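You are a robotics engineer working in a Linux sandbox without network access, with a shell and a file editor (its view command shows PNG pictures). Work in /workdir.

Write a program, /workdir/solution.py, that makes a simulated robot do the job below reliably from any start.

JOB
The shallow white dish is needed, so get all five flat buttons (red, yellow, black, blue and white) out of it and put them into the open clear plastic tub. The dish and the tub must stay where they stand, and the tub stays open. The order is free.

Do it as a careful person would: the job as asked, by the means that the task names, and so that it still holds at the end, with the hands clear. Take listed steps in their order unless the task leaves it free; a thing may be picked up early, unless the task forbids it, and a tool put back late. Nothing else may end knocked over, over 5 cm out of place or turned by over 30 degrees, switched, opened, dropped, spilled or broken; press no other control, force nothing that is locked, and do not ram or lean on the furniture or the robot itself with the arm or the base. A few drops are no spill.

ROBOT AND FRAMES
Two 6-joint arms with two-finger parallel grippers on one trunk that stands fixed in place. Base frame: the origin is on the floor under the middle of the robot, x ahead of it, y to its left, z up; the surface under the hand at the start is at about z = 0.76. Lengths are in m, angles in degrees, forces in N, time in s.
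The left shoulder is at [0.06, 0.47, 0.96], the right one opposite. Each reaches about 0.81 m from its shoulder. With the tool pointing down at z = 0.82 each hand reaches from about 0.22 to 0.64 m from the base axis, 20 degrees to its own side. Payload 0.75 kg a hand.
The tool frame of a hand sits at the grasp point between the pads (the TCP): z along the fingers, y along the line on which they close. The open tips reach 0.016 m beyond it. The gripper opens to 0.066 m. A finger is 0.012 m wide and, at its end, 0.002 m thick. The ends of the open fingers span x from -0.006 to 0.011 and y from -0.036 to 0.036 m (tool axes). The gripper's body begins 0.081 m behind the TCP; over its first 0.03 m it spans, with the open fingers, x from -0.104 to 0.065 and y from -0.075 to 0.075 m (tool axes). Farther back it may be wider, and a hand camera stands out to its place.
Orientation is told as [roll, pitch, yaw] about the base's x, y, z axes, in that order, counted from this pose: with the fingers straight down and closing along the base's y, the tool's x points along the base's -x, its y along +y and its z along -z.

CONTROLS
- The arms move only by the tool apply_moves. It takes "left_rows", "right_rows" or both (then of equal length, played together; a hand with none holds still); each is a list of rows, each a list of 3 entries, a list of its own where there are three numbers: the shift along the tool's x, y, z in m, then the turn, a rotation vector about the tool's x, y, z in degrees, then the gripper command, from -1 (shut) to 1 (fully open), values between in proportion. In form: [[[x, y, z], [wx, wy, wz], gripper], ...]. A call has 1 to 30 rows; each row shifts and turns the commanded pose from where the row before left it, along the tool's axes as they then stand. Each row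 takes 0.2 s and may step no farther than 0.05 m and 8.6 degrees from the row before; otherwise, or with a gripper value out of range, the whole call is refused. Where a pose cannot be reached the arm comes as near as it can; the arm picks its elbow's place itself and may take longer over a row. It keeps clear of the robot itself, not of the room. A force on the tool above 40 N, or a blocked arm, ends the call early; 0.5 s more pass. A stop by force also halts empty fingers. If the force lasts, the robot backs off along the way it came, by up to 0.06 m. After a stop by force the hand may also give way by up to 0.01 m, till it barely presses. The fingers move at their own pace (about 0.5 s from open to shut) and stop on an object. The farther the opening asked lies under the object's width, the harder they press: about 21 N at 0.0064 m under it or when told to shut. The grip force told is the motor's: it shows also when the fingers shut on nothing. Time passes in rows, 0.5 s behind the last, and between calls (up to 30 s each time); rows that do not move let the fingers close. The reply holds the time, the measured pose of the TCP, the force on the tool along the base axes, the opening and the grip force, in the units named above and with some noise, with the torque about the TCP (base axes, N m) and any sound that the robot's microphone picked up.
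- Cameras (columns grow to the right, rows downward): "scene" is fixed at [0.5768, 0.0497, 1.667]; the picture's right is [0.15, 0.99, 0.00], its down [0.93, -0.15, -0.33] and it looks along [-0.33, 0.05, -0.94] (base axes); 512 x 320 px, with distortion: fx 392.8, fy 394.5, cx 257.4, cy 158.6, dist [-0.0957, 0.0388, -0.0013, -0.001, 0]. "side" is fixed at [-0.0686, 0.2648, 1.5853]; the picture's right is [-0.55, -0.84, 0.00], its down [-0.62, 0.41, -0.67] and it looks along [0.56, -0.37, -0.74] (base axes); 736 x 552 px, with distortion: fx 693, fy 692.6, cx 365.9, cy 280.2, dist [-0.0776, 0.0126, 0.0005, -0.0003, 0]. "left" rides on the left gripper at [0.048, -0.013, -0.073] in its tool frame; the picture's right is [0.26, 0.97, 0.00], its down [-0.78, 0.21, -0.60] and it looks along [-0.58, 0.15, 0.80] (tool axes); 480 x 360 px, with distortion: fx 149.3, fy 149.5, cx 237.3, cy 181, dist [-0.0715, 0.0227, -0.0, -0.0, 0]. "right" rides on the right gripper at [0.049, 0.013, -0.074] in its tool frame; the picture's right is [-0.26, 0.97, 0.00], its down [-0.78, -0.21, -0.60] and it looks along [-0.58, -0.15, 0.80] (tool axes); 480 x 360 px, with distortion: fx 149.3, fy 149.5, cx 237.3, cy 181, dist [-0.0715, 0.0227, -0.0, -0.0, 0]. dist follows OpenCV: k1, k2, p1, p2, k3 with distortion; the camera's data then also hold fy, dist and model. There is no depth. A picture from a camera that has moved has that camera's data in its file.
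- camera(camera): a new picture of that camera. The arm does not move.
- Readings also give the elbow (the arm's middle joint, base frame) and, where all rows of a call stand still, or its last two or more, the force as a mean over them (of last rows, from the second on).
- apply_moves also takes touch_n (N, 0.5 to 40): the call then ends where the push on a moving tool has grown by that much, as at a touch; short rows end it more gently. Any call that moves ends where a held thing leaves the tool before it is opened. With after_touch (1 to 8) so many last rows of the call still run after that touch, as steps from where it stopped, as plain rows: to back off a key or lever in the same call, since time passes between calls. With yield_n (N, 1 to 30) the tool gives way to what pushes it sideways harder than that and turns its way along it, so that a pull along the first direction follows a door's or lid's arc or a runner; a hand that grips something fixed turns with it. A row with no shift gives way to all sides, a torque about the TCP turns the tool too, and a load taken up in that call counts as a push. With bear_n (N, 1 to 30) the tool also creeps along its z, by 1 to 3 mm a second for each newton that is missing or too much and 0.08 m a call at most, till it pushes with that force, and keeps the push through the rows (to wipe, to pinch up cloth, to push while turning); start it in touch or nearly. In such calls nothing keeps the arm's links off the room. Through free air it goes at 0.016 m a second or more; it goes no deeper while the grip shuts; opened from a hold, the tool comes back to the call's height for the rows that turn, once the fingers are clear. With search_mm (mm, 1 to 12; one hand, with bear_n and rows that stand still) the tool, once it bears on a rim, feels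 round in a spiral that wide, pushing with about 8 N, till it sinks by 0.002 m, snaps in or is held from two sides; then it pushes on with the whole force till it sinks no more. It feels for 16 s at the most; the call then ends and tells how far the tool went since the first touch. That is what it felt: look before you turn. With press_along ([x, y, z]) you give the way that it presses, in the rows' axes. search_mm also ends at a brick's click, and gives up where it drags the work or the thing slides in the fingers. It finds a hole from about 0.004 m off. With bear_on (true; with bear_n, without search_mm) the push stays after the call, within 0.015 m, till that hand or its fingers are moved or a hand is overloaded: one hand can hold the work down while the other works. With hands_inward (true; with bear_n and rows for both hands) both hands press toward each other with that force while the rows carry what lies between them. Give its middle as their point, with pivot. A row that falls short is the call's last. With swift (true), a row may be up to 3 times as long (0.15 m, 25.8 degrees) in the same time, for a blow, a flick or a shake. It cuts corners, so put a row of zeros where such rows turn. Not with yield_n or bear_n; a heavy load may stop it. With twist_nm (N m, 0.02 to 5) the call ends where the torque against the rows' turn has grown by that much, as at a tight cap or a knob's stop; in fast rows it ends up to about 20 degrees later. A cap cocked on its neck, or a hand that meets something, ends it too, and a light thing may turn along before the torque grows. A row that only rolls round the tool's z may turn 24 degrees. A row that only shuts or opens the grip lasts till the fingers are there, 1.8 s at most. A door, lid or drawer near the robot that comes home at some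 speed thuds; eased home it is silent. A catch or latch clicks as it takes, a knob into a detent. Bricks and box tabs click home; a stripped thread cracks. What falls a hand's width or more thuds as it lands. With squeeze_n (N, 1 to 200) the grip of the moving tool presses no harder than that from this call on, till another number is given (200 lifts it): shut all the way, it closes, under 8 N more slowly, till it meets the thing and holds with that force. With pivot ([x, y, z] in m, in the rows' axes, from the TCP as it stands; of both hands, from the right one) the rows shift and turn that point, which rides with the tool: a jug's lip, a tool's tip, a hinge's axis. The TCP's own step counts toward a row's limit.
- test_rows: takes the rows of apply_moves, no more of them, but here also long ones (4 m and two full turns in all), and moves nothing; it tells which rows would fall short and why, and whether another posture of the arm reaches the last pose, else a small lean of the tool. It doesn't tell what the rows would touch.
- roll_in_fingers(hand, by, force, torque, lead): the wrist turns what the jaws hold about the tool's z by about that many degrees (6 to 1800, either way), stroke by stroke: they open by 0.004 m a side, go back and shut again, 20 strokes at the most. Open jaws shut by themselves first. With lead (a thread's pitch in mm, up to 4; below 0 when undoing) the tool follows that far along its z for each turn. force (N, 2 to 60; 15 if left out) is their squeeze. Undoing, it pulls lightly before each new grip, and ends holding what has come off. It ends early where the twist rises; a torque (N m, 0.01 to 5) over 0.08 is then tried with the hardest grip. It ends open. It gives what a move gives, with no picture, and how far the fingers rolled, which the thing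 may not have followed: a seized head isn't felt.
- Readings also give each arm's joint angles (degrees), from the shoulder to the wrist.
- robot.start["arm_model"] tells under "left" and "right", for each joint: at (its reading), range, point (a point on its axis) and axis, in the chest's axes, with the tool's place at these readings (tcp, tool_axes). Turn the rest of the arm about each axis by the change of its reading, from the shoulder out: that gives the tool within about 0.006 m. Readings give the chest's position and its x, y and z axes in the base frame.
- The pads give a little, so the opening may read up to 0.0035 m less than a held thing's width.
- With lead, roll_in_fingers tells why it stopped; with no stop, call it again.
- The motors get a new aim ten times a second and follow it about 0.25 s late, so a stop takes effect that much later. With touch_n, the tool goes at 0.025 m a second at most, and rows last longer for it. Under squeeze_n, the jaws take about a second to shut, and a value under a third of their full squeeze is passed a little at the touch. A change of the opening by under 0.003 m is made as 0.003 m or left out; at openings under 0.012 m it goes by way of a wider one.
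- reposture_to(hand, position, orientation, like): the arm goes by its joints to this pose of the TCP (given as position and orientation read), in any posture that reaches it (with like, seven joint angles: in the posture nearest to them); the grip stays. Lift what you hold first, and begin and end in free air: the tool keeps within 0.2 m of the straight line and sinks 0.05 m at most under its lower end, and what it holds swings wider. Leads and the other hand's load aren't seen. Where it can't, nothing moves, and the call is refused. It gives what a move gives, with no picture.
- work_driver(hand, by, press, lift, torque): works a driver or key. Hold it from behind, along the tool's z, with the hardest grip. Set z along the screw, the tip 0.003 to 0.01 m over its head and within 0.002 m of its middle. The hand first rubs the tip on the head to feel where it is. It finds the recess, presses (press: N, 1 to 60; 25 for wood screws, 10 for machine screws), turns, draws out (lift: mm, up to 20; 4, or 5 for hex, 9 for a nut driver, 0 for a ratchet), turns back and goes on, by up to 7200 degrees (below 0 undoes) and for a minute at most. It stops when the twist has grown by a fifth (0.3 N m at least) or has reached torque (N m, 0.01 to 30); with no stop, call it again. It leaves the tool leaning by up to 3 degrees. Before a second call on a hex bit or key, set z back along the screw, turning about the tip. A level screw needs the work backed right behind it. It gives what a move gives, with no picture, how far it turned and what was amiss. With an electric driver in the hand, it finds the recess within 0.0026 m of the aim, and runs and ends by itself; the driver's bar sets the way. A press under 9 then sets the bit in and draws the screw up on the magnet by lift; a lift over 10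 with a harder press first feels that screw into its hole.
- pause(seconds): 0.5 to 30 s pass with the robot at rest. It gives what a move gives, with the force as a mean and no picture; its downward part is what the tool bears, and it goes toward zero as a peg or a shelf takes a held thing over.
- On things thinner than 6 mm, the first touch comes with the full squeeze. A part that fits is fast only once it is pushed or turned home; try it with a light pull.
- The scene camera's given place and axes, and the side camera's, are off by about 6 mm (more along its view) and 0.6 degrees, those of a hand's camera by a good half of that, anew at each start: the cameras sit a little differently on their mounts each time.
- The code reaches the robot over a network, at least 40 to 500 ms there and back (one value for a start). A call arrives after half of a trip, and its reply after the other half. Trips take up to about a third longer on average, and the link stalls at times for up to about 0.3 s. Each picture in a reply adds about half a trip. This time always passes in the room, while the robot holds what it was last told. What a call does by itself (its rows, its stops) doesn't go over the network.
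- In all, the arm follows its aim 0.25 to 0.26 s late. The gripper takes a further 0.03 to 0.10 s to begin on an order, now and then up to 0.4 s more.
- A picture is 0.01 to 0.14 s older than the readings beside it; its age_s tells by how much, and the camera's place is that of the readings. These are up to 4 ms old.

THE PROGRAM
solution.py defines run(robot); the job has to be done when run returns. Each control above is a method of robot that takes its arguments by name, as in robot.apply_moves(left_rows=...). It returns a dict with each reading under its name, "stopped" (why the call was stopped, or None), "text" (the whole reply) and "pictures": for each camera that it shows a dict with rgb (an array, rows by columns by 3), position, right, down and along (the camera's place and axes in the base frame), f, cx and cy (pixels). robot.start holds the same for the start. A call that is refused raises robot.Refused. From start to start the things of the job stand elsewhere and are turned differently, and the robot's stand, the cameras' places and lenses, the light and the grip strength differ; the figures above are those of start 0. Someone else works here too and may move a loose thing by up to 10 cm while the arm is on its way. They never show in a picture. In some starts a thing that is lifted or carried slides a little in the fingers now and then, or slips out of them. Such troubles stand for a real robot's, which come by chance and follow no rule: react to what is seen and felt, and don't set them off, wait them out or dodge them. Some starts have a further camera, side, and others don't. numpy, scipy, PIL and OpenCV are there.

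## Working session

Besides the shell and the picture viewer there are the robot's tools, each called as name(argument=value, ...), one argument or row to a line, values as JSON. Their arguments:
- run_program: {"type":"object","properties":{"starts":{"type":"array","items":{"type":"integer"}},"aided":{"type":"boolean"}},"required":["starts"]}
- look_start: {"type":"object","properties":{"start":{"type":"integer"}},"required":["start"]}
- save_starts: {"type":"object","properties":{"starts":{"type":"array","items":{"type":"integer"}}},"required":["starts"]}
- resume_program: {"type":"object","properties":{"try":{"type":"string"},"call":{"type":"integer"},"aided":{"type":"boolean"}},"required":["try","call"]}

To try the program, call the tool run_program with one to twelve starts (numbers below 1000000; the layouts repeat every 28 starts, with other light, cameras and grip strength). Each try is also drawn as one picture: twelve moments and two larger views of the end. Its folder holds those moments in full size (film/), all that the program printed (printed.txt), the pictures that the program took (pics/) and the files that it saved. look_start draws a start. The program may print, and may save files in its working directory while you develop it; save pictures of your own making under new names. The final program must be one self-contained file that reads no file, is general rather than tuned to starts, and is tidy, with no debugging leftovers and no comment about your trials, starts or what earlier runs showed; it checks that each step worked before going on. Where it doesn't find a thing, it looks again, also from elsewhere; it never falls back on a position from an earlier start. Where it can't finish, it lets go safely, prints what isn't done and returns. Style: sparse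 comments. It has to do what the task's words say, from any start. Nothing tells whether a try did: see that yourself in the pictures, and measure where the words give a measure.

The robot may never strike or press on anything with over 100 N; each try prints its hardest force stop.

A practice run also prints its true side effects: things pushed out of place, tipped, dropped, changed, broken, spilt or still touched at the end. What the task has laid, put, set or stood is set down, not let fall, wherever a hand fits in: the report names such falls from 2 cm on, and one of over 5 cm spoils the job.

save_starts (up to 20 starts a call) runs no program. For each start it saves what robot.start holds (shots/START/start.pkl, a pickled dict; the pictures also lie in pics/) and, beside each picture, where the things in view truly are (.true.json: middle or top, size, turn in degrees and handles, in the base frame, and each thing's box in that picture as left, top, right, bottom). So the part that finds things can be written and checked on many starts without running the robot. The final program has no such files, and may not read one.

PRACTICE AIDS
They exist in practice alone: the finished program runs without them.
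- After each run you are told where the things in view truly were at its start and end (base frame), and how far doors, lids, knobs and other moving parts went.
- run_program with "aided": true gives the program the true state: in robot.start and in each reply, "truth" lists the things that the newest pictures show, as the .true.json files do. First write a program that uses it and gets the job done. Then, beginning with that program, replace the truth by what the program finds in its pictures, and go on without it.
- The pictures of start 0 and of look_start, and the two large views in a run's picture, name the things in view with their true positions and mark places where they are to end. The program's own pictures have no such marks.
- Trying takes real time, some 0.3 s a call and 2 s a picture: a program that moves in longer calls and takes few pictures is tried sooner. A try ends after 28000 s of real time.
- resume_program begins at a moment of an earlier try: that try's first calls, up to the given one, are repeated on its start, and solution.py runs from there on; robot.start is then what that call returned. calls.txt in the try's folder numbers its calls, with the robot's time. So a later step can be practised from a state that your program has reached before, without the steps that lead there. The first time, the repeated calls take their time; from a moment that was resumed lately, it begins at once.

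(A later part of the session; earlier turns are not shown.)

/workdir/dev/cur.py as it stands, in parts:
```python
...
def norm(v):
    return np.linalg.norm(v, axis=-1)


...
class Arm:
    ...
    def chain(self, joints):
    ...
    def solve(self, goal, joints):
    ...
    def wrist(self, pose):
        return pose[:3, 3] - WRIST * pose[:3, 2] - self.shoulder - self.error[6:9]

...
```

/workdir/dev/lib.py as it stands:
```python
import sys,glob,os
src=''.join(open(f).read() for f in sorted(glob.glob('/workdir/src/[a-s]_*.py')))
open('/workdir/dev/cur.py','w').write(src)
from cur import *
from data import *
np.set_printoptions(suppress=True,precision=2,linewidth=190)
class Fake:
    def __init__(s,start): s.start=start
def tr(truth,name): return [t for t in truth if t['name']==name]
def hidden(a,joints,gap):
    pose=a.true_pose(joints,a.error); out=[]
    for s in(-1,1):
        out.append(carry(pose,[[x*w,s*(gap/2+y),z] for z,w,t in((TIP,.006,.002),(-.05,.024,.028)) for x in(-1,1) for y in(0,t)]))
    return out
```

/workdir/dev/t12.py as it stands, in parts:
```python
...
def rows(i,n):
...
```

```bash
cd /workdir/dev && cat > t13.py <<'E'
from t12 import *
def skew(v): return np.array([[0,-v[2],v[1]],[v[2],0,-v[0]],[-v[1],v[0],0]])
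for i in S:
    for n in('left','right'):
        D,a,R=rows(i,n); P0=a.chain(a.joints)[0]; X=[];Y=[];Jn=[]
        for e,s in R:
            P,J=a.chain(e['c']); G=np.eye(6); G[:3,3:]=-skew(P[:3,3]-P0[:3,3]); M=np.linalg.solve(J,G); rr=norm(a.wrist(P)[:2])-.5
            for j in range(6):
                if s[j]:
                    x=np.zeros(20); x[:6]=-M[j]; x[6+j]=1; x[12+j]=s[j]
                    if j==1: x[18]=rr*s[j]; x[19]=rr
                    w=.4 if e['tag']=='stair' else 1
                    X.append(x*w); Y.append((e['c']-e['q'])[j]*w); Jn.append(j)
        X=np.array(X);Y=np.array(Y);Jn=np.array(Jn)
        pr=np.diag(np.r_[[.1]*3,[.03]*3,3,.01,.01,3,.01,3,[.01]*6,.001,.001])
        x=np.linalg.lstsq(np.vstack([X,pr]),np.r_[Y,np.zeros(20)],rcond=None)[0]; r=np.degrees(Y-X@x)
        print(i,n[0],'ori',D['start'][n+'_orientation'],'off',(x[:3]*1000).round(1),np.degrees(x[3:6]),'cen',np.degrees(x[[7,8,10]]),'half',np.degrees(x[12:18]),np.degrees(x[18:]).round(1),'rms',np.array([np.sqrt(np.mean(r[Jn==j]**2)) for j in range(6)]))
print(D['log'][0]['text'][:1500])
E
python t13.py | sed 's/  */ /g'
```

```text
9 l ori [0.6, 0.2, -0.1] off [0.5 1.2 0.6] [-0.47 -0.14 0.01] cen [-1.01 0.36 -0.55] half [ 0.1 0.98 0.28 -0.21 0.12 0.11] [ 0.4 -4.4] rms [0.08 0.13 0.18 0.05 0.15 0.15]
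9 r ori [-0.6, 0.2, 0.0] off [-0.7 0.2 -0.2] [ 1.01 0.93 -0.01] cen [-0.88 0.8 -0.73] half [0.13 1.08 0.19 0.81 0.06 0.29] [-0.2 -6.4] rms [0.1 0.16 0.38 0.08 0.25 0.17]
12 l ori [0.5, 0.4, -0.1] off [-0.2 0.6 6. ] [-0.71 -0.62 -0.1 ] cen [-1.48 -0.36 0.13] half [0.12 1.18 0.48 0.19 0.2 0.27] [ 1. -3.7] rms [0.11 0.14 0.23 0.2 0.2 0.06]
12 r ori [-0.5, 0.4, 0.1] off [-1. -1.1 8.1] [ 0.7 -0.79 0.05] cen [-1.46 -0.25 0.03] half [ 0.18 1.31 0.39 -0.54 0.19 0.13] [ 2. -2.2] rms [0.18 0.13 0.32 0.04 0.21 0.22]
0 l ori [0.4, 0.4, 0.0] off [-0.2 0. 1.1] [-0.48 -0.18 0.08] cen [-1.03 0.03 -0.4 ] half [0.16 1.23 0.33 0.19 0.09 0.13] [ 0.9 -4.3] rms [0.06 0.12 0.29 0.03 0.21 0.14]
0 r ori [-0.8, 0.4, -0.1] off [-0.6 -2. 10.9] [ 1.36 -0.72 0.01] cen [-1.77 -0.12 -0.19] half [ 0.25 1.16 0.39 -0.01 0.15 0.17] [ 1.2 -4.5] rms [0.12 0.13 0.22 0.08 0.15 0.22]
7 l ori [0.3, 0.5, 0.0] off [0.6 0.1 2.1] [-0.06 -0.79 -0.08] cen [-1.11 -0.15 -0.31] half [ 0.19 1.04 0.25 -0.65 0.04 0.19] [ 0.6 -3.5] rms [0.11 0.18 0.41 0. 0.27 0.17]
7 r ori [-0.7, 0.3, 0.0] off [-1. -1.1 14.5] [ 1.36 -0.91 0.06] cen [-1.81 -0.55 0.32] half [0.14 1.21 0.39 0.12 0.15 0.13] [ 2.8 -2. ] rms [0.1 0.1 0.25 0.04 0.22 0.18]
11 l ori [0.4, 0.4, -0.1] off [-0.8 0.3 6.7] [-0.85 -0.74 0.18] cen [-1.61 -0.07 -0.07] half [0.18 1.32 0.33 0.49 0.18 0.35] [ 2.6 -2.3] rms [0.1 0.1 0.15 0.27 0.15 0.1 ]
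11 r ori [-0.6, 0.4, 0.0] off [-1.4 -2.2 8.9] [ 1.13 -0.52 0.01] cen [-1.66 0.16 -0.28] half [ 0.22 1.07 0.29 -0.01 0.16 0.15] [-0.4 -4.4] rms [0.08 0.09 0.18 0.08 0.16 0.14]
2 l ori [0.5, 0.4, -0.1] off [0.2 1.8 5. ] [-0.34 -0.98 -0.12] cen [-1.51 -0.42 0.08] half [ 0.14 1.25 0.41 -0.55 0.22 0.18] [ 2.2 -3.1] rms [0.1 0.18 0.48 0.11 0.34 0.22]
2 r ori [-0.7, 0.3, 0.0] off [-0.8 -0.6 5.8] [ 0.84 -0.15 0.11] cen [-0.93 -0.09 -0.19] half [ 0.2 1.02 0.41 -0.08 0.19 0.32] [ 0.8 -3.1] rms [0.1 0.18 0.31 0.03 0.19 0.12]
37 l ori [0.6, 0.4, 0.0] off [-3. 2.3 7.1] [-0.96 -1.12 -0.07] cen [-1.86 0.09 -0.34] half [0.2 1.04 0.43 0.14 0.18 0.26] [ 0.8 -3.4] rms [0.07 0.1 0.21 0.04 0.2 0.14]
37 r ori [-0.5, 0.4, 0.1] off [0. 0.1 5.6] [ 0.89 -0.72 0.13] cen [-1.28 -0.29 -0.31] half [0.09 1.18 0.41 0.06 0.15 0.16] [ 1.6 -4. ] rms [0.08 0.1 0.2 0.03 0.18 0.13]
45 l ori [0.4, 0.4, 0.0] off [-1.1 1.6 5.3] [-0.44 -0.75 0.05] cen [-1.82 0.12 -0.08] half [ 0.2 1.16 0.42 -0.07 0.22 0.28] [ 1.5 -3.9] rms [0.1 0.1 0.16 0. 0.18 0.1 ]
45 r ori [-0.6, 0.3, 0.1] off [-0.3 -1.5 11.5] [ 1.32 -0.69 -0.11] cen [-1.72 -0.31 0.06] half [0.08 1.23 0.45 0.14 0.21 0.27] [ 1.7 -3.8] rms [0.08 0.12 0.26 0.19 0.19 0.12]
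time: 2.8
left_position: [0.3243, 0.2646, 1.1118]
left_orientation: [0.4, 0.5, 0.0]
left_force: [1.9, -1.5, 1.9]
left_ft_torque: [0.11, 0.06, 0.05]
left_finger_gap: 0.0659
left_grasp_force: 0.0
left_joint angles: [37.8, -3.5, 0.0, 84.2, 0.0, 100.0, 37.8]
left_elbow: [0.0919, 0.4451, 1.2629]
right_position: [0.2789, -0.3998, 1.0051]
right_orientation: [1.6, -1.2, -0.1]
right_force: [13.0, 5.0, 4.7]
right_ft_torque: [-0.2, 0.3, 0.01]
right_finger_gap: 0.03
right_grasp_force: 0.1
right_joint angles: [16.8, -24.6, 0.0, 124.8, 1.2, 78.3, 16.7]
right_elbow: [-0.008, -0.4909, 1.258]
right joints allow a turn about the tool's z of: [150.0, -190.0]
chest position: [-0.0001, 0.0002, 0.9599]
chest axes: [[1.0, 0.0, 0.0], [0.0, 1.0, 0.0], [0.0, 0.0, 1.0]]
```

```bash
cd /workdir/dev && cat > t14.py <<'E'
from t12 import *
import collections
F=np.radians([.16,1.15,.4,.12,.2,.2])
DATA=[rows(i,n) for i in S for n in('left','right')]
def trial(gain,sag2,rev,far_gain=1,show=False):
    E=collections.defaultdict(list)
    for D,a,R in DATA:
        sag=lambda q: np.array([0,sag2,0,0,0,0])*a.chain(q)[1][2]
        cen=-sag(a.joints)+np.radians([0,-.45,0,0,0,0]); fr=F.copy(); last=np.zeros(6)
        for e,s in R:
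            miss=(e['c']-e['q']-sag(e['q'])-cen-s*fr)*(s!=0); J=a.chain(e['q'])[1]
            E[e['tag']].append((J@miss)[:3]*1000)
            far=e['tag'] in('far','park')
            g=far_gain if far else gain
            r=(s*last<0)*(not far)*rev
            fr=np.clip(fr+g*r*s*miss,.5*F,1.6*F); cen=cen+g*(1-r)*miss
            last=np.where(s!=0,s,last)
    return ' '.join(f"{k} {np.sqrt(np.mean(np.array(v)[:,:2]**2)*2):.1f}/{np.sqrt(np.mean(np.array(v)[:,2]**2)):.1f}"+(f"(max {np.abs(v).max(0).round(0)})" if show else '') for k,v in E.items())
print('none',trial(0,0,0,0,True)); print('sag',trial(0,.052,0,0,True))
for g in(.3,.5,.8):
  for rev in(0,.5):
    for fg in (.5,1): print(g,rev,fg,trial(g,.052,rev,fg))
print(trial(.5,.052,.5,.5,True))
E
python t14.py
```

```text
none park 1.6/3.5(max [2. 3. 6.]) far 1.7/2.2(max [2. 5. 6.]) down 1.2/2.2(max [3. 4. 9.]) side 0.9/2.1(max [2. 2. 8.]) up 0.8/2.7(max [ 1.  2. 11.]) stair 1.0/1.5(max [2. 1. 3.]) lift 1.3/0.9(max [2. 2. 2.])
sag park 1.3/1.6(max [2. 3. 3.]) far 1.7/1.8(max [2. 5. 6.]) down 1.3/1.8(max [4. 4. 6.]) side 1.0/1.0(max [2. 2. 2.]) up 0.8/1.9(max [1. 2. 5.]) stair 1.2/2.2(max [3. 1. 4.]) lift 1.5/1.6(max [2. 2. 3.])
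0.3 0 0.5 park 1.3/1.6 far 1.9/1.5 down 1.2/1.7 side 1.2/1.1 up 0.8/2.0 stair 0.7/1.2 lift 1.6/1.7
0.3 0 1 park 1.3/1.6 far 2.8/2.0 down 1.3/1.9 side 1.4/1.3 up 0.9/2.2 stair 0.9/1.3 lift 1.8/1.8
0.3 0.5 0.5 park 1.3/1.6 far 1.9/1.5 down 1.1/1.7 side 1.2/1.2 up 0.9/2.1 stair 0.7/1.1 lift 1.4/1.0
0.3 0.5 1 park 1.3/1.6 far 2.8/1.9 down 1.3/1.9 side 1.5/1.5 up 1.0/2.4 stair 0.8/1.2 lift 1.5/1.1
0.5 0 0.5 park 1.3/1.6 far 1.9/1.6 down 1.2/1.7 side 1.2/1.2 up 0.8/2.2 stair 0.5/0.8 lift 2.0/2.0
0.5 0 1 park 1.3/1.6 far 2.8/2.1 down 1.3/1.8 side 1.3/1.3 up 0.8/2.2 stair 0.6/0.9 lift 2.0/2.1
0.5 0.5 0.5 park 1.3/1.6 far 1.9/1.7 down 1.1/1.6 side 1.2/1.3 up 0.9/2.3 stair 0.5/0.7 lift 1.6/1.3
0.5 0.5 1 park 1.3/1.6 far 2.8/2.1 down 1.3/1.8 side 1.4/1.4 up 1.0/2.4 stair 0.6/0.8 lift 1.6/1.4
0.8 0 0.5 park 1.3/1.6 far 1.9/1.8 down 1.3/1.8 side 1.3/1.5 up 0.9/2.5 stair 0.5/0.6 lift 2.2/2.1
0.8 0 1 park 1.3/1.6 far 2.8/2.2 down 1.4/1.8 side 1.4/1.5 up 0.9/2.5 stair 0.5/0.6 lift 2.2/2.1
0.8 0.5 0.5 park 1.3/1.6 far 1.9/2.1 down 1.2/1.7 side 1.3/1.4 up 1.0/2.7 stair 0.5/0.5 lift 1.9/1.8
0.8 0.5 1 park 1.3/1.6 far 2.8/2.5 down 1.3/1.8 side 1.4/1.5 up 1.0/2.7 stair 0.5/0.5 lift 1.9/1.9
park 1.3/1.6(max [2. 3. 3.]) far 1.9/1.7(max [3. 4. 6.]) down 1.1/1.6(max [3. 3. 8.]) side 1.2/1.3(max [3. 2. 3.]) up 0.9/2.3(max [2. 2. 7.]) stair 0.5/0.7(max [1. 0. 3.]) lift 1.6/1.3(max [3. 2. 2.])
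```

```bash
cd /workdir; ls; wc -l src/*; cat src/a_base.py; cat src/d_arm.py
```

```text
__pycache__
build.sh
dev
pics
runs
shots
solution.py
src
src_v1
start0
   95 src/a_base.py
  233 src/b_see.py
   96 src/c_body.py
  200 src/d_arm.py
  332 src/e_job.py
   43 src/t_collect.py
   39 src/t_debug.py
   38 src/t_fric.py
 1076 total
"""Move the five buttons from the shallow dish into the clear tub, one at a time."""

from dataclasses import dataclass
from itertools import chain

import cv2
import numpy as np
from scipy import ndimage
from scipy.optimize import least_squares

COLOURS = ("red", "yellow", "black", "blue", "white")
TABLE = 0.76
BUTTON_RADIUS, BUTTON_HEIGHT = 0.0102, 0.004
DISH_RADIUS, DISH_FLAT, DISH_FLOOR, DISH_RIM = 0.058, 0.042, TABLE + 0.004, TABLE + 0.022
TUB_FLOOR, TUB_RIM = TABLE + 0.005, TABLE + 0.116

TIP, PLATE, WRIST, FULL_GAP = 0.016, 0.073, 0.2, 0.066
REACH, ROLL_LIMIT = 0.587, np.radians(160)
# Heights of the TCP that clear the tub and the dish, and heights of the two close looks over a grasp.
TRAVEL, SKIM, HOVER, LOW = TUB_RIM + TIP + 0.035, DISH_RIM + TIP + 0.027, 0.045, 0.013
GOOD_FALL, WORST_FALL = 0.032, 0.045
WORKSPACE = np.array([0.4, 0.0]), (0.25, 0.42)
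SWEEP = [np.array([x, y]) for y in (-0.3, -0.15, 0, 0.15, 0.3) for x in (0.32, 0.46)]
# How far each joint's aim leads its reading while it turns backwards / forwards.
LEAD_BACK = np.radians([-0.16, -1.9, -0.4, -0.12, -0.6, -0.22])
LEAD_FORWARD = np.radians([0.16, 0.3, 0.4, 0.12, -0.1, 0.22])
# Joint offsets, shift of the arm, shift and turn of the camera on its mount.
ERROR_SPREAD = np.r_[np.radians([0.5, 0.5, 0.5, 2.5, 2.5, 2.5]), 1e-4, 1e-4, 0.004, [0.0035] * 3, np.radians([0.4] * 3)]
TOOL_DOWN = np.diag([-1.0, 1.0, -1.0])


def norm(v):
    return np.linalg.norm(v, axis=-1)


def wrap(angle):
    return (angle + np.pi) % (2 * np.pi) - np.pi


def rotation(vector):
    return cv2.Rodrigues(np.array(vector, float))[0]


def turn_of(matrix):
    return cv2.Rodrigues(np.ascontiguousarray(matrix))[0].ravel()


def frame(axes, position):
    pose = np.eye(4)
    pose[:3, :3], pose[:3, 3] = axes, position
    return pose


def carry(pose, points):
    return np.asarray(points) @ pose[:3, :3].T + pose[:3, 3]


def heading(angle):
    return np.stack([np.cos(angle), np.sin(angle)], -1)


def turned(xy, angle):
    return xy @ np.array([heading(angle), heading(angle + np.pi / 2)])


def at_height(xy, z):
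    xy = np.asarray(xy, float)
    return np.concatenate([xy, np.full(xy.shape[:-1] + (1,), z)], -1)


def on_level(origin, ray, z):
    return origin[..., :2] + ray[..., :2] * ((z - origin[..., 2]) / ray[..., 2])[..., None]


def tool_pose(position, yaw, lean=(0.0, 0.0)):
    """Fingers down, turned by yaw, then leaned by a horizontal rotation vector."""
    return frame(rotation([*lean, 0]) @ rotation([0, 0, yaw]) @ TOOL_DOWN, position)


def yaw_and_lean(pose):
    axis = np.cross([0, 0, -1], pose[:3, 2])
    lean = axis / max(norm(axis), 1e-9) * np.arccos(np.clip(-pose[2, 2], -1, 1))
    level = rotation(-lean) @ pose[:3, :3] @ TOOL_DOWN
    return np.arctan2(level[1, 0], level[0, 0]), lean[:2]


def shifted(pose, shift):
    return frame(pose[:3, :3], pose[:3, 3] + shift)


def camera_pose(picture):
    u, _, v = np.linalg.svd(np.array([picture[k] for k in ("right", "down", "along")]).T)
    return frame(u @ v, picture["position"])


class Arm:
    """One arm, steered in true poses: it corrects for joint offsets and joint friction."""

    def __init__(self, robot, name):
        self.robot, self.name = robot, name
        start = robot.start
        model = start["arm_model"][name]
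        chest = frame(np.array(start["chest axes"]).T, start["chest position"])
        self.used = [j for j, (low, high) in enumerate(model["range"]) if high > low]
        self.zero = np.radians(model["at"])[self.used]
        self.points = carry(chest, model["point"])[self.used]
        axes = np.array(model["axis"])[self.used] @ chest[:3, :3].T
        self.axes = axes / norm(axes)[:, None]
        self.tool = chest @ frame(rotation(turn_of(np.array(model["tool_axes"]).T @ TOOL_DOWN)) @ TOOL_DOWN,
                                  model["tcp"])
        self.shoulder = self.points[1]
        self.side = np.sign(self.shoulder[1])
        self.error = np.zeros(15)
        self.matches, self.touches, self.anchor = [], [], None
        self.opening, self.load = FULL_GAP, None
        self.read(start)
        self.aim = self.joints
        self.mount = np.linalg.inv(self.chain(self.joints)[0]) @ camera_pose(start["pictures"][name])

    def chain(self, joints):
        motion, axes, points = np.eye(4), [], []
        for axis, point, angle in zip(self.axes, self.points, joints - self.zero):
            axes.append(motion[:3, :3] @ axis)
            points.append(carry(motion, point))
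            turn = rotation(axis * angle)
            motion = motion @ frame(turn, point - turn @ point)
        pose = motion @ self.tool
        return pose, np.hstack([np.cross(axes, pose[:3, 3] - points), axes]).T

    def solve(self, goal, joints):
        for _ in range(30):
            pose, jacobian = self.chain(joints)
            miss = np.r_[goal[:3, 3] - pose[:3, 3], turn_of(goal[:3, :3] @ pose[:3, :3].T)]
            if norm(miss) < 5e-5:
                break
            step = np.linalg.solve(jacobian.T @ jacobian + 2e-5 * np.eye(6), jacobian.T @ miss)
            joints = joints + step * min(1, 0.3 / max(norm(step), 1e-9))
            joints[2] = max(joints[2], np.radians(6))
        return joints

    def read(self, reply):
        roll, pitch, yaw = np.radians(reply[f"{self.name}_orientation"])
        axes = rotation([0, 0, yaw]) @ rotation([0, pitch, 0]) @ rotation([roll, 0, 0]) @ TOOL_DOWN
        seed = np.radians(reply[f"{self.name}_joint angles"])[self.used]
        self.joints = self.solve(frame(axes, reply[f"{self.name}_position"]), seed)
        self.gap = reply[f"{self.name}_finger_gap"]
        self.stopped = reply["stopped"]

    def true_pose(self, joints, error):
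        return shifted(self.chain(joints + error[:6])[0], error[6:9])

    def true_camera(self, joints, error):
        return self.true_pose(joints, error) @ frame(rotation(error[12:]) @ self.mount[:3, :3],
                                                     self.mount[:3, 3] + error[9:12])

    @property
    def pose(self):
        return self.true_pose(self.joints, self.error)

    @property
    def position(self):
        return self.pose[:3, 3]

    def wrist(self, pose):
        return pose[:3, 3] - WRIST * pose[:3, 2] - self.shoulder - self.error[6:9]

    def bearing(self, point):
        return np.arctan2(point[1] - self.shoulder[1], point[0] - self.shoulder[0])

    def roll(self, pose):
        wrist = self.wrist(pose)
        return wrap(yaw_and_lean(pose)[0] - np.arctan2(wrist[1], wrist[0]))

    def reaches(self, pose):
        wrist = self.wrist(pose)
        return norm(wrist) <= REACH and norm(wrist[:2]) > 0.15 and abs(self.roll(pose)) <= ROLL_LIMIT

    def within_reach(self, pose):
        """The pose, leaned outward about its TCP as far as the arm's length demands."""
        across = np.r_[heading(self.bearing(pose[:3, 3]) - np.pi / 2), 0]
        for _ in range(90):
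            if norm(self.wrist(pose)) <= REACH + 0.002:
                break
            pose = frame(rotation(across * np.radians(0.5)) @ pose[:3, :3], pose[:3, 3])
        return pose

    def line(self, begin, end, step):
        (yaw, lean), (end_yaw, end_lean) = yaw_and_lean(begin), yaw_and_lean(end)
        swing = self.bearing(end[:3, 3]) - self.bearing(begin[:3, 3]) + self.roll(end) - self.roll(begin)
        swing += wrap(end_yaw - yaw - swing)
        shift = end[:3, 3] - begin[:3, 3]
        count = int(max(norm(shift) / step, np.hypot(swing, norm(end_lean - lean)) / np.radians(7.5))) + 1
        return [self.within_reach(tool_pose(begin[:3, 3] + s * shift, yaw + s * swing, lean + s * (end_lean - lean)))
                for s in np.arange(1, count + 1) / count]

    def move(self, *goals, step=0.04, opening=None, **guard):
        """Go along straight lines through the goals; False if the robot ended the move early."""
        joints, lead, begin, aims = self.joints, self.aim - self.joints, self.pose, []
        for goal in goals:
            for pose in self.line(begin, goal, step):
                wanted = self.solve(shifted(pose, -self.error[6:9]), joints + self.error[:6]) - self.error[:6]
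                change = wanted - joints
                share = np.clip(np.abs(change) / np.radians(0.08), 0, 1)
                lead = lead + share * (np.where(change > 0, LEAD_FORWARD, LEAD_BACK) - lead)
                joints = wanted
                aims.append(joints + lead)
            begin = goal
        if opening is not None:
            self.opening = opening
        return self.play(aims + [aims[-1]], **guard)

    def play(self, aims, **guard):
        path = [self.aim]
        for a, b in zip(path + aims, aims):
            change = np.linalg.inv(self.chain(a)[0]) @ self.chain(b)[0]
            count = int(max(norm(change[:3, 3]) / 0.048, norm(turn_of(change[:3, :3])) / np.radians(8.4))) + 1
            path += [a + (b - a) * (k + 1) / count for k in range(count)]
        poses = [self.chain(joints)[0] for joints in path]
        changes = [np.linalg.inv(a) @ b for a, b in zip(poses, poses[1:])]
        grip = float(2 * self.opening / FULL_GAP - 1)
        rows = [[c[:3, 3].round(6).tolist(), np.degrees(turn_of(c[:3, :3])).round(4).tolist(), grip] for c in changes]
        for first in range(0, len(rows), 30):
            self.read(self.robot.apply_moves(**{f"{self.name}_rows": rows[first:first + 30]}, **guard))
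            if self.stopped:
                break
        self.aim = self.joints if self.stopped else path[-1]
        return not self.stopped

    def grip(self, opening, rows=3, **guard):
        self.opening = opening
        return self.play([self.aim] * rows, **guard)

    def holds(self):
        return self.opening == 0 and 0.014 < self.gap < 0.025

    def travel(self, goal, opening=None, tub=None):
        """Go to the goal at a height that clears the tub, or only the dish where a given tub is out of the way."""
        if not lined_up(self.pose, goal):
            high, low = ([shifted(pose, [0, 0, max(height - pose[2, 3], 0)]) for pose in (self.pose, goal)]
                         for height in (TRAVEL, SKIM))
            swept = np.vstack([carry(pose, whole_hand(self.gap)) for pose in self.line(*low, 0.01)])
            way = low if tub and clear_of_tub(swept, tub) > 0.022 else high
            if not self.move(*way, opening=opening):
                return False
            if way[1][2, 3] < goal[2, 3] + 0.002:
                return True
        return self.move(goal, step=0.02, opening=opening)

    def touch_down(self, goal):
        """Sink to a pose in which the fingertips rest on the ground; False if there is none."""
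        if not self.move(shifted(goal, -goal[:3, 2] * (0.004 if self.touches else 0.007)), step=0.004):
            return False
        lead = self.lead
        self.grip(self.opening, rows=6, bear_n=2)
        pose = self.chain(self.joints)[0]
        pressing = self.solve(shifted(pose, 0.005 * pose[:3, 2]), self.joints) + lead
        self.play([pressing, self.joints + (LEAD_BACK + LEAD_FORWARD) / 2])
        return abs(self.position[2] - goal[2, 3]) < 0.008

    def lift(self, height):
        return self.move(shifted(self.pose, [0, 0, max(height - self.position[2], 0)]), step=0.02)

    def shot(self):
        picture = self.robot.camera(camera=self.name)["pictures"][self.name]
        self.joints = self.solve(camera_pose(picture) @ np.linalg.inv(self.mount), self.joints)
        return Shot(picture, self.true_camera(self.joints, self.error), carry(self.pose, fingers(self.gap)))

    def sight(self, shot, thing):
        thing.sighting = self, self.joints, carry(np.linalg.inv(shot.pose), thing.point), thing.z

    def locate(self, sighting, error):
        _, joints, ray, z = sighting
        camera = self.true_camera(joints, error)
        return on_level(camera[:3, 3], camera[:3, :3] @ ray, z)

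    def compare(self, sighting, other):
        if norm(self.locate(sighting, self.error) - self.locate(other, self.error)) < 0.025:
            self.matches.append((sighting, other))

    def calibrate(self):
        """Find the errors under which repeated sightings agree and touches lie on the ground."""
        pinned = self.error * np.isin(np.arange(15), (6, 7))

        def misses(weighed):
            error = pinned + weighed * ERROR_SPREAD
            apart = [(self.locate(a, error) - self.locate(b, error)) / 0.0007 for a, b in self.matches]
            above = [(carry(self.true_pose(joints, error), tips(gap))[:, 2].min() - z) / 0.001
                     for joints, gap, z in self.touches]
            seen = np.r_[np.ravel(apart), above]
            return np.r_[np.sign(seen) * np.sqrt(4 * np.log1p(seen ** 2 / 4)), weighed]

        self.error = pinned + least_squares(misses, (self.error - pinned) / ERROR_SPREAD, max_nfev=12).x * ERROR_SPREAD
        if self.anchor:
            sighting, xy = self.anchor
            self.error[6:8] += xy - self.locate(sighting, self.error)
```

```bash
cd /workdir; cat src/c_body.py; cat src/e_job.py
```

```text
def fingers(gap):
    """The corners of each finger, in the tool frame."""
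    levels = ((TIP, 0.006, 0.002), (-0.05, 0.025, 0.028))
    return np.array([[[x * width, side * (gap / 2 + y), z] for z, width, thickness in levels
                      for x in (-1, 1) for y in (0, thickness)] for side in (-1, 1)])


def tips(gap):
    return np.array([[x, side * (gap / 2 + y), TIP]
                     for x in np.linspace(-0.006, 0.006, 5) for y in (0, 0.002) for side in (-1, 1)])


def shanks(gap):
    ends, roots = fingers(gap)[:, :4].reshape(-1, 3), fingers(gap)[:, 4:].reshape(-1, 3)
    return np.concatenate([ends + share * (roots - ends) for share in (0.15, 0.3, 0.5, 0.75, 1)])


def housing():
    """Points on the gripper's body and cameras."""
    boxes = (((-0.028, -0.075, -0.11), (0.028, 0.075, -0.073)), ((-0.04, -0.075, -0.13), (0.04, 0.075, -0.095)),
             ((0.02, -0.027, -0.11), (0.065, 0.027, -0.066)), ((-0.104, -0.025, -0.135), (-0.03, 0.025, -0.088)))
    return np.array([[x, y, z] for low, high in boxes for x in np.linspace(low[0], high[0], 3)
                     for y in np.linspace(low[1], high[1], 5) for z in (low[2], high[2])])


def whole_hand(gap):
    return np.vstack([tips(gap), shanks(gap), housing()])


def clear_of_tub(points, tub):
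    """How far the points stay from the tub on a straight way down."""
    return np.maximum(tub.distance(points), points[..., 2] - TUB_RIM).min(-1)


def clear_of_dish(points, dish):
    outside = dish.distance(points)
    wall = (DISH_RADIUS - DISH_FLAT) * np.clip((DISH_RIM - points[..., 2]) / (DISH_RIM - DISH_FLOOR), 0.15, 1)
    return np.max([outside, -outside - wall, points[..., 2] - DISH_RIM], 0).min(-1)


def angle_between(pose, other):
    return norm(turn_of(pose[:3, :3].T @ other[:3, :3]))


def lined_up(pose, other):
    return angle_between(pose, other) < np.radians(6.5) and norm(pose[:2, 3] - other[:2, 3]) < 0.012


def plan_grasp(arm, xy, dish, tub, others, failed=()):
    """The way to stand over a button at xy that leaves the fingers most room: (score, pose, opening) or None."""
    now, poses, costs = arm.pose, [], []
    begun = norm(now[:2, 3] - xy) < 0.03
    for yaw in np.radians(np.arange(0, 360, 7.5)):
        repeats = sum(abs(np.sin(yaw - old)) < 0.3 for old in failed)
        for lean in np.radians(np.arange(-40, 41, 5)):
            axes = tool_pose([0, 0, 0], yaw)[:3, :3] @ rotation([0, lean, 0])
            contact = np.array([-0.006 * np.sign(lean), 0, TIP])
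            position = np.r_[xy - (axes @ [-0.007 * lean, 0, TIP])[:2], ground(xy, dish) - (axes @ contact)[2]]
            pose = frame(axes, position)
            if arm.reaches(pose) and arm.reaches(shifted(pose, [0, 0, HOVER])):
                turn = angle_between(now, pose)
                poses.append(pose)
                costs.append(1.2 * abs(lean) + 0.03 * arm.roll(pose) ** 2 + 0.5 * repeats
                             + begun * (0.1 * (turn > np.radians(2.5)) + 0.2 * (turn > np.radians(6)) - 0.3))
    if not poses:
        return None
    poses, best = np.array(poses), None
    for opening in (0.028, 0.031, 0.036):
        ends, rest = (np.einsum("nij,pj->npi", poses[:, :3, :3], points) + poses[:, None, :3, 3]
                      for points in (tips(opening), np.vstack([shanks(opening), housing()])))
        room = [np.full(len(poses), 0.55 + (opening / 2 - BUTTON_RADIUS) / 0.012),
                clear_of_dish(ends, dish) / 0.003, clear_of_dish(rest, dish) / 0.004,
                clear_of_tub(np.hstack([ends, rest]), tub) / 0.02]
        room += [other.distance(ends).min(-1) / 0.006 for other in others]
        room = np.minimum(room, 1.3)
        scores = (room.min(0) + 0.3 * room.mean(0) - costs - 100 * (room[3] < 0.3)
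                  + 0.15 * (begun and opening == arm.opening))
        if best is None or scores.max() > best[0]:
            best = scores.max(), poses[scores.argmax()], opening
    return best if best[0] > -6 else None


def plan_release(arm, tub):
    """The pose that takes the fingers deepest into the tub, and how far a button falls from there."""
    plans = []
    for yaw in tub.yaw + np.arange(4) * np.pi / 2:
        pose = arm.within_reach(tool_pose(at_height(tub.xy, TUB_RIM - 0.05), yaw))
        pose[:3, 3] = at_height(tub.xy + 0.03 * pose[:2, 2], 0)
        points = carry(pose, whole_hand(FULL_GAP / 2))
        pose[2, 3] = TUB_RIM - points[tub.distance(points) > -0.008, 2].min()
        fall = pose[2, 3] - TIP - TUB_FLOOR
        cost = fall + 0.002 * arm.roll(pose) ** 2 + (abs(arm.roll(pose)) > ROLL_LIMIT)
        plans.append((cost - 0.005 * (angle_between(arm.pose, pose) < 0.5), pose, fall))
    return min(plans, key=lambda plan: plan[0])[1:]


class Job:
    """Keeps track of the dish, the tub and the buttons, in the frame of the fixed cameras."""

    def __init__(self, robot):
        self.robot = robot
        self.arms = [Arm(robot, "right"), Arm(robot, "left")]
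        self.cameras = [name for name in ("scene", "side") if name in robot.start["pictures"]]
        self.dish = self.tub = self.overview = None
        self.lying, self.done, self.unfound, self.dismissed = {}, set(), set(), []
        self.failed = {(arm, colour): [] for arm in self.arms for colour in COLOURS}

    def missing(self):
        held = {arm.load.colour for arm in self.arms if arm.holds()}
        return set(COLOURS) - self.done - set(self.lying) - held

    def in_dish(self, xy):
        return ground(xy, self.dish) > TABLE

    def in_tub(self, xy):
        return self.tub.distance(xy) < -0.012

    def park(self, working=None):
        for arm in self.arms:
            goal = tool_pose([0.28, 0.40 * arm.side, 1.0], 0)
            for _ in range(3):
                if arm is working or norm(arm.position - goal[:3, 3]) < 0.04 or arm.travel(goal):
                    break

    def view(self, arm, xy, roll=0.0):
        self.park(arm)
        pose = tool_pose(at_height(xy, TRAVEL), arm.bearing(xy) + roll)
        return arm.travel(arm.within_reach(pose), None if arm.holds() else 0.031)

    def nearest_arm(self, xy):
        return min(self.arms, key=lambda arm: norm(xy - arm.shoulder[:2]) + arm.holds())

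    def fixed_shots(self):
        self.park()
        for camera in self.cameras:
            picture = self.robot.camera(camera=camera)["pictures"][camera]
            yield Shot(picture, camera_pose(picture))

    def hand_shots(self):
        for xy in SWEEP:
            arm = self.nearest_arm(xy)
            self.view(arm, xy)
            yield arm.shot()

    def survey(self):
        """Find the dish and the tub afresh."""
        dish = tub = None
        for shot in chain(self.fixed_shots(), self.hand_shots()):
            if not dish:
                dish, self.overview = find_dish(shot, *WORKSPACE), shot
            tub = tub or (dish and find_tub(shot, *WORKSPACE, dish))
            if tub:
                self.follow(dish)
                self.tub = tub
                return True
        return False

    def follow(self, dish):
        for button in self.lying.values():
            if self.in_dish(button.xy):
                button.xy = button.xy + dish.xy - self.dish.xy
        self.dish = dish

    def look(self, arm, centre, half=0.06):
        """Note what the hand's camera shows round the centre; returns the buttons outside the tub."""
        shot, high, tub = arm.shot(), arm.position[2] > TUB_RIM, None
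        if self.in_dish(centre):
            dish = high and find_dish(shot, self.dish.xy, 0.12)
            if dish:
                arm.sight(shot, dish)
                self.follow(dish)
            centre = self.dish.xy
        elif high and self.tub.distance(centre) < 0.03:
            tub = find_tub(shot, self.tub.xy, 0.12, self.dish)
            if tub:
                arm.sight(shot, tub)
                self.tub = tub
        seen, matches = {}, len(arm.matches)
        for colour, button in {b.colour: b for b in find_buttons(shot, centre, half, self.dish)}.items():
            before = self.lying.get(colour)
            if self.in_tub(button.xy):
                if tub and not (before and self.in_dish(before.xy)):
                    self.done.add(colour)
                    self.lying.pop(colour, None)
            elif self.in_dish(button.xy) or colour in self.missing() or (before and before.distance(button.xy) < 0.06):
                self.lying[colour] = seen[colour] = button
                if shot.shows(button) > 0.95:
                    arm.sight(shot, button)
                    if before and before.sighting[:1] == (arm,):
                        arm.compare(before.sighting, button.sighting)
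        if arm.anchor and len(arm.matches) > matches:
            self.refit(arm)
        return seen

    def refit(self, arm):
        arm.calibrate()
        for thing in (self.dish, *self.lying.values()):
            if thing.sighting[:1] == (arm,):
                thing.xy = arm.locate(thing.sighting, arm.error)

    def dismiss(self, colour):
        if colour in self.lying:
            self.dismissed.append(self.lying.pop(colour))

    def hints(self, shot, centre, half):
        """The buttons that a fixed camera shows outside the tub, where no hand has looked for them in vain."""
        return {button.colour: button for button in find_buttons(shot, centre, half, self.dish)
                if not self.in_tub(button.xy) and all(old.distance(button.xy) > 0 for old in self.dismissed)}

    def search(self):
        """Look for the buttons that aren't accounted for, until one turns up."""
        missing = self.missing()
        for shot in self.fixed_shots():
            self.lying.update({c: b for c, b in self.hints(shot, *WORKSPACE).items() if c in missing})
            if self.missing() != missing:
                return
        for roll in (0, 1.4):
            for xy in (self.dish.xy, self.tub.xy, *SWEEP):
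                arm = self.nearest_arm(xy)
                self.view(arm, xy, -roll * arm.side)
                self.look(arm, xy, 0.1)
                if self.missing() != missing:
                    return
        self.unfound = missing

    def calibrate(self, arm, colour, twist):
        """Look at the same things from several sides to learn how the hand and its camera truly lie."""
        xy, surveyed, views = self.lying[colour].xy, (self.dish.xy, self.tub.xy), []
        xy = self.dish.xy if self.in_dish(xy) else xy
        for roll, aside in ((twist, 0), (-1.1, 0.03), (1.1, -0.03), (twist, 0)):
            self.view(arm, xy + aside * heading(arm.bearing(xy) + np.pi / 2), roll)
            views.append(self.look(arm, xy, 0.07))
            if not views[0]:
                break
        if not any(colour in seen for seen in views):
            self.dismiss(colour)
        drift = [norm(button.xy - views[-1][c].xy) for c, button in views[0].items() if c in views[-1]]
        if not drift or np.median(drift) > 0.004 or len(arm.matches) < 2:
            arm.matches.clear()
            return False
        if not self.in_dish(xy):
            xy = min(surveyed, key=lambda place: norm(place - arm.shoulder[:2]))
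            self.view(arm, xy)
            self.look(arm, xy)
        sightings = self.dish.sighting, self.tub.sighting
        if not self.survey():
            return False
        for sighting, place, thing in zip(sightings, surveyed, (self.dish, self.tub)):
            if sighting[:1] == (arm,) and norm(thing.xy - place) < 0.005:
                arm.anchor = sighting, thing.xy
                self.refit(arm)
                return True
        return False

    def plan(self, arm, colour):
        others = [button for button in self.lying.values() if button.colour != colour]
        return plan_grasp(arm, self.lying[colour].xy, self.dish, self.tub, others, self.failed[arm, colour])

    def line_up(self, arm, colour):
        """Come down over the button look by look; returns the pose to grasp it in, or None."""
        height = None
        for _ in range(9):
            plan = self.plan(arm, colour)
            if plan is None:
                return None
            _, pose, opening = plan
            aimed, xy = lined_up(arm.pose, pose), self.lying[colour].xy
            if height == LOW and aimed and opening == arm.opening and norm(pose[:2, 3] - arm.position[:2]) < 0.003:
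                return pose
            if height is None:
                height = TRAVEL - pose[2, 3]
            else:
                height = LOW if aimed and height <= HOVER else HOVER
            if not arm.travel(shifted(pose, [0, 0, height]), opening, self.tub):
                return None
            if colour not in self.look(arm, xy):
                self.dismiss(colour)
                return None
            if height <= HOVER and self.lying[colour].distance(xy) > 0.004:
                return None
        return None

    def pick(self, arm, colour):
        """True once the hand holds the button clear of the ground."""
        pose = self.line_up(arm, colour)
        if pose is None:
            return False
        for thing in (self.dish, *self.lying.values()):
            thing.sighting = ()
        if not arm.touch_down(pose):
            return False
        arm.load, opening = self.lying[colour], arm.opening
        touch = arm.joints, arm.gap, ground(arm.load.xy, self.dish)
        arm.grip(0)
        if arm.holds():
            arm.lift(SKIM)
        if not arm.holds():
            arm.grip(opening)
            return False
        del self.lying[colour]
        self.done.discard(colour)
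        arm.touches.append(touch)
        arm.calibrate()
        return True

    def deliver(self, arm):
        """Let the held button go deep inside the tub and see that it has stayed there."""
        tub = None
        for _ in range(4):
            pose, fall = plan_release(arm, self.tub)
            above = arm.within_reach(shifted(pose, [0, 0, TRAVEL - pose[2, 3]]))
            if fall > WORST_FALL:
                return
            if tub and lined_up(arm.pose, above):
                break
            tub = arm.travel(above) and arm.holds() and find_tub(arm.shot(), self.tub.xy, 0.12, self.dish)
            if not tub:
                return
            self.tub = tub
        else:
            return
        released = arm.move(above, pose, step=0.015) and arm.holds()
        place = arm.position[:2]
        if released:
            arm.grip(0.029)
        arm.lift(TRAVEL)
        if not arm.holds():
            self.look(arm, tub.xy)
            if released and self.tub is not tub and self.in_tub(place):
                self.done.add(arm.load.colour)

    def handover_spot(self):
        """A bare spot of the table that both hands reach well, or None."""
        places = grid(np.array([0.33, 0.0]), (0.16, 0.2), 0.002)
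        room = np.min([bare_table(self.overview, places, self.dish),
                       *(thing.distance(places) for thing in (self.dish, *self.lying.values()))], 0)
        stretch = np.max([norm(places - arm.shoulder[:2]) for arm in self.arms], 0)
        score = (2 + np.minimum(room / 0.05, 1) + np.minimum(self.tub.distance(places) / 0.11, 1)
                 - 8 * np.maximum(stretch - REACH + 0.015, 0) - 0.5 * stretch)
        score[(room < 0.022) | (self.tub.distance(places) < 0.045)] = 0
        spots = []
        for i, j in peaks(score, 15, 0)[:5]:
            plans = [plan_grasp(arm, places[i, j], self.dish, self.tub, self.lying.values()) for arm in self.arms]
            if all(plans):
                spots.append((score[i, j] + min(plan[0] for plan in plans), places[i, j]))
        return max(spots, key=lambda spot: spot[0])[1] if spots else None

    def set_down(self, arm, xy):
        plan = None if xy is None else plan_grasp(arm, xy, self.dish, self.tub, self.lying.values())
        if plan is None or not arm.travel(shifted(plan[1], [0, 0, LOW]), tub=self.tub):
            return
        if arm.holds() and arm.touch_down(plan[1]) and arm.holds():
            arm.grip(0.03)
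        arm.lift(SKIM)
        if not arm.holds():
            self.look(arm, xy)

    def delivers(self, arm):
        falls = {each: plan_release(each, self.tub)[1] for each in self.arms}
        return falls[arm] <= max(GOOD_FALL, min(falls.values()))

    def choose(self):
        """The arm and the button to go on with; buttons on the table come first."""
        scores = {}
        for arm in self.arms:
            direct = self.delivers(arm)
            for colour, button in self.lying.items():
                plan = self.plan(arm, colour)
                if plan:
                    bonus = direct * (0.25 if self.in_dish(button.xy) else 2)
                    scores[arm, colour] = plan[0] + bonus - 0.4 * len(self.failed[arm, colour])
        return max(scores, key=scores.get, default=None)

    def step(self):
        """Take one button one stage further; False when there is nothing left to try."""
        arm = next((arm for arm in self.arms if arm.holds()), None)
        if arm is None:
            if not self.lying and not self.missing():
                self.lying = {c: b for c, b in self.hints(self.overview, self.dish.xy, DISH_FLAT).items()
                              if b.score > 0.75}
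            missing = self.missing()
            if missing and (not self.lying or missing != self.unfound):
                self.search()
            choice = self.choose()
            if choice is None:
                return self.missing() != missing
            arm, colour = choice
            failed = self.failed[arm, colour]
            self.park(arm)
            ready = arm.anchor or self.calibrate(arm, colour, 0.5 * np.sin(2 * len(failed)))
            if not (ready and colour in self.lying and self.pick(arm, colour)):
                failed.append(yaw_and_lean(arm.pose)[0])
                return True
            failed.clear()
        self.park(arm)
        if self.delivers(arm):
            self.deliver(arm)
        else:
            self.set_down(arm, self.handover_spot())
        return True

    def finish(self):
        for arm in self.arms:
            if arm.holds():
                self.park(arm)
                self.set_down(arm, arm.load.xy)
            if arm.opening == 0:
                arm.grip(0.03)
        self.park()
        left = [colour for colour in COLOURS if colour not in self.done or colour in self.lying]
        print(f"Not done: no {', '.join(left)} button confirmed in the tub." if left else "All buttons are in the tub.")

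    def run(self):
        most, idle = 0, 0
        while idle < 12:
            try:
                if not (self.survey() and self.step()):
                    break
            except self.robot.Refused as refusal:
                print(f"A move was refused: {refusal}")
            most, idle = (len(self.done), 0) if len(self.done) > most else (most, idle + 1)
        self.finish()


def run(robot):
    Job(robot).run()
```

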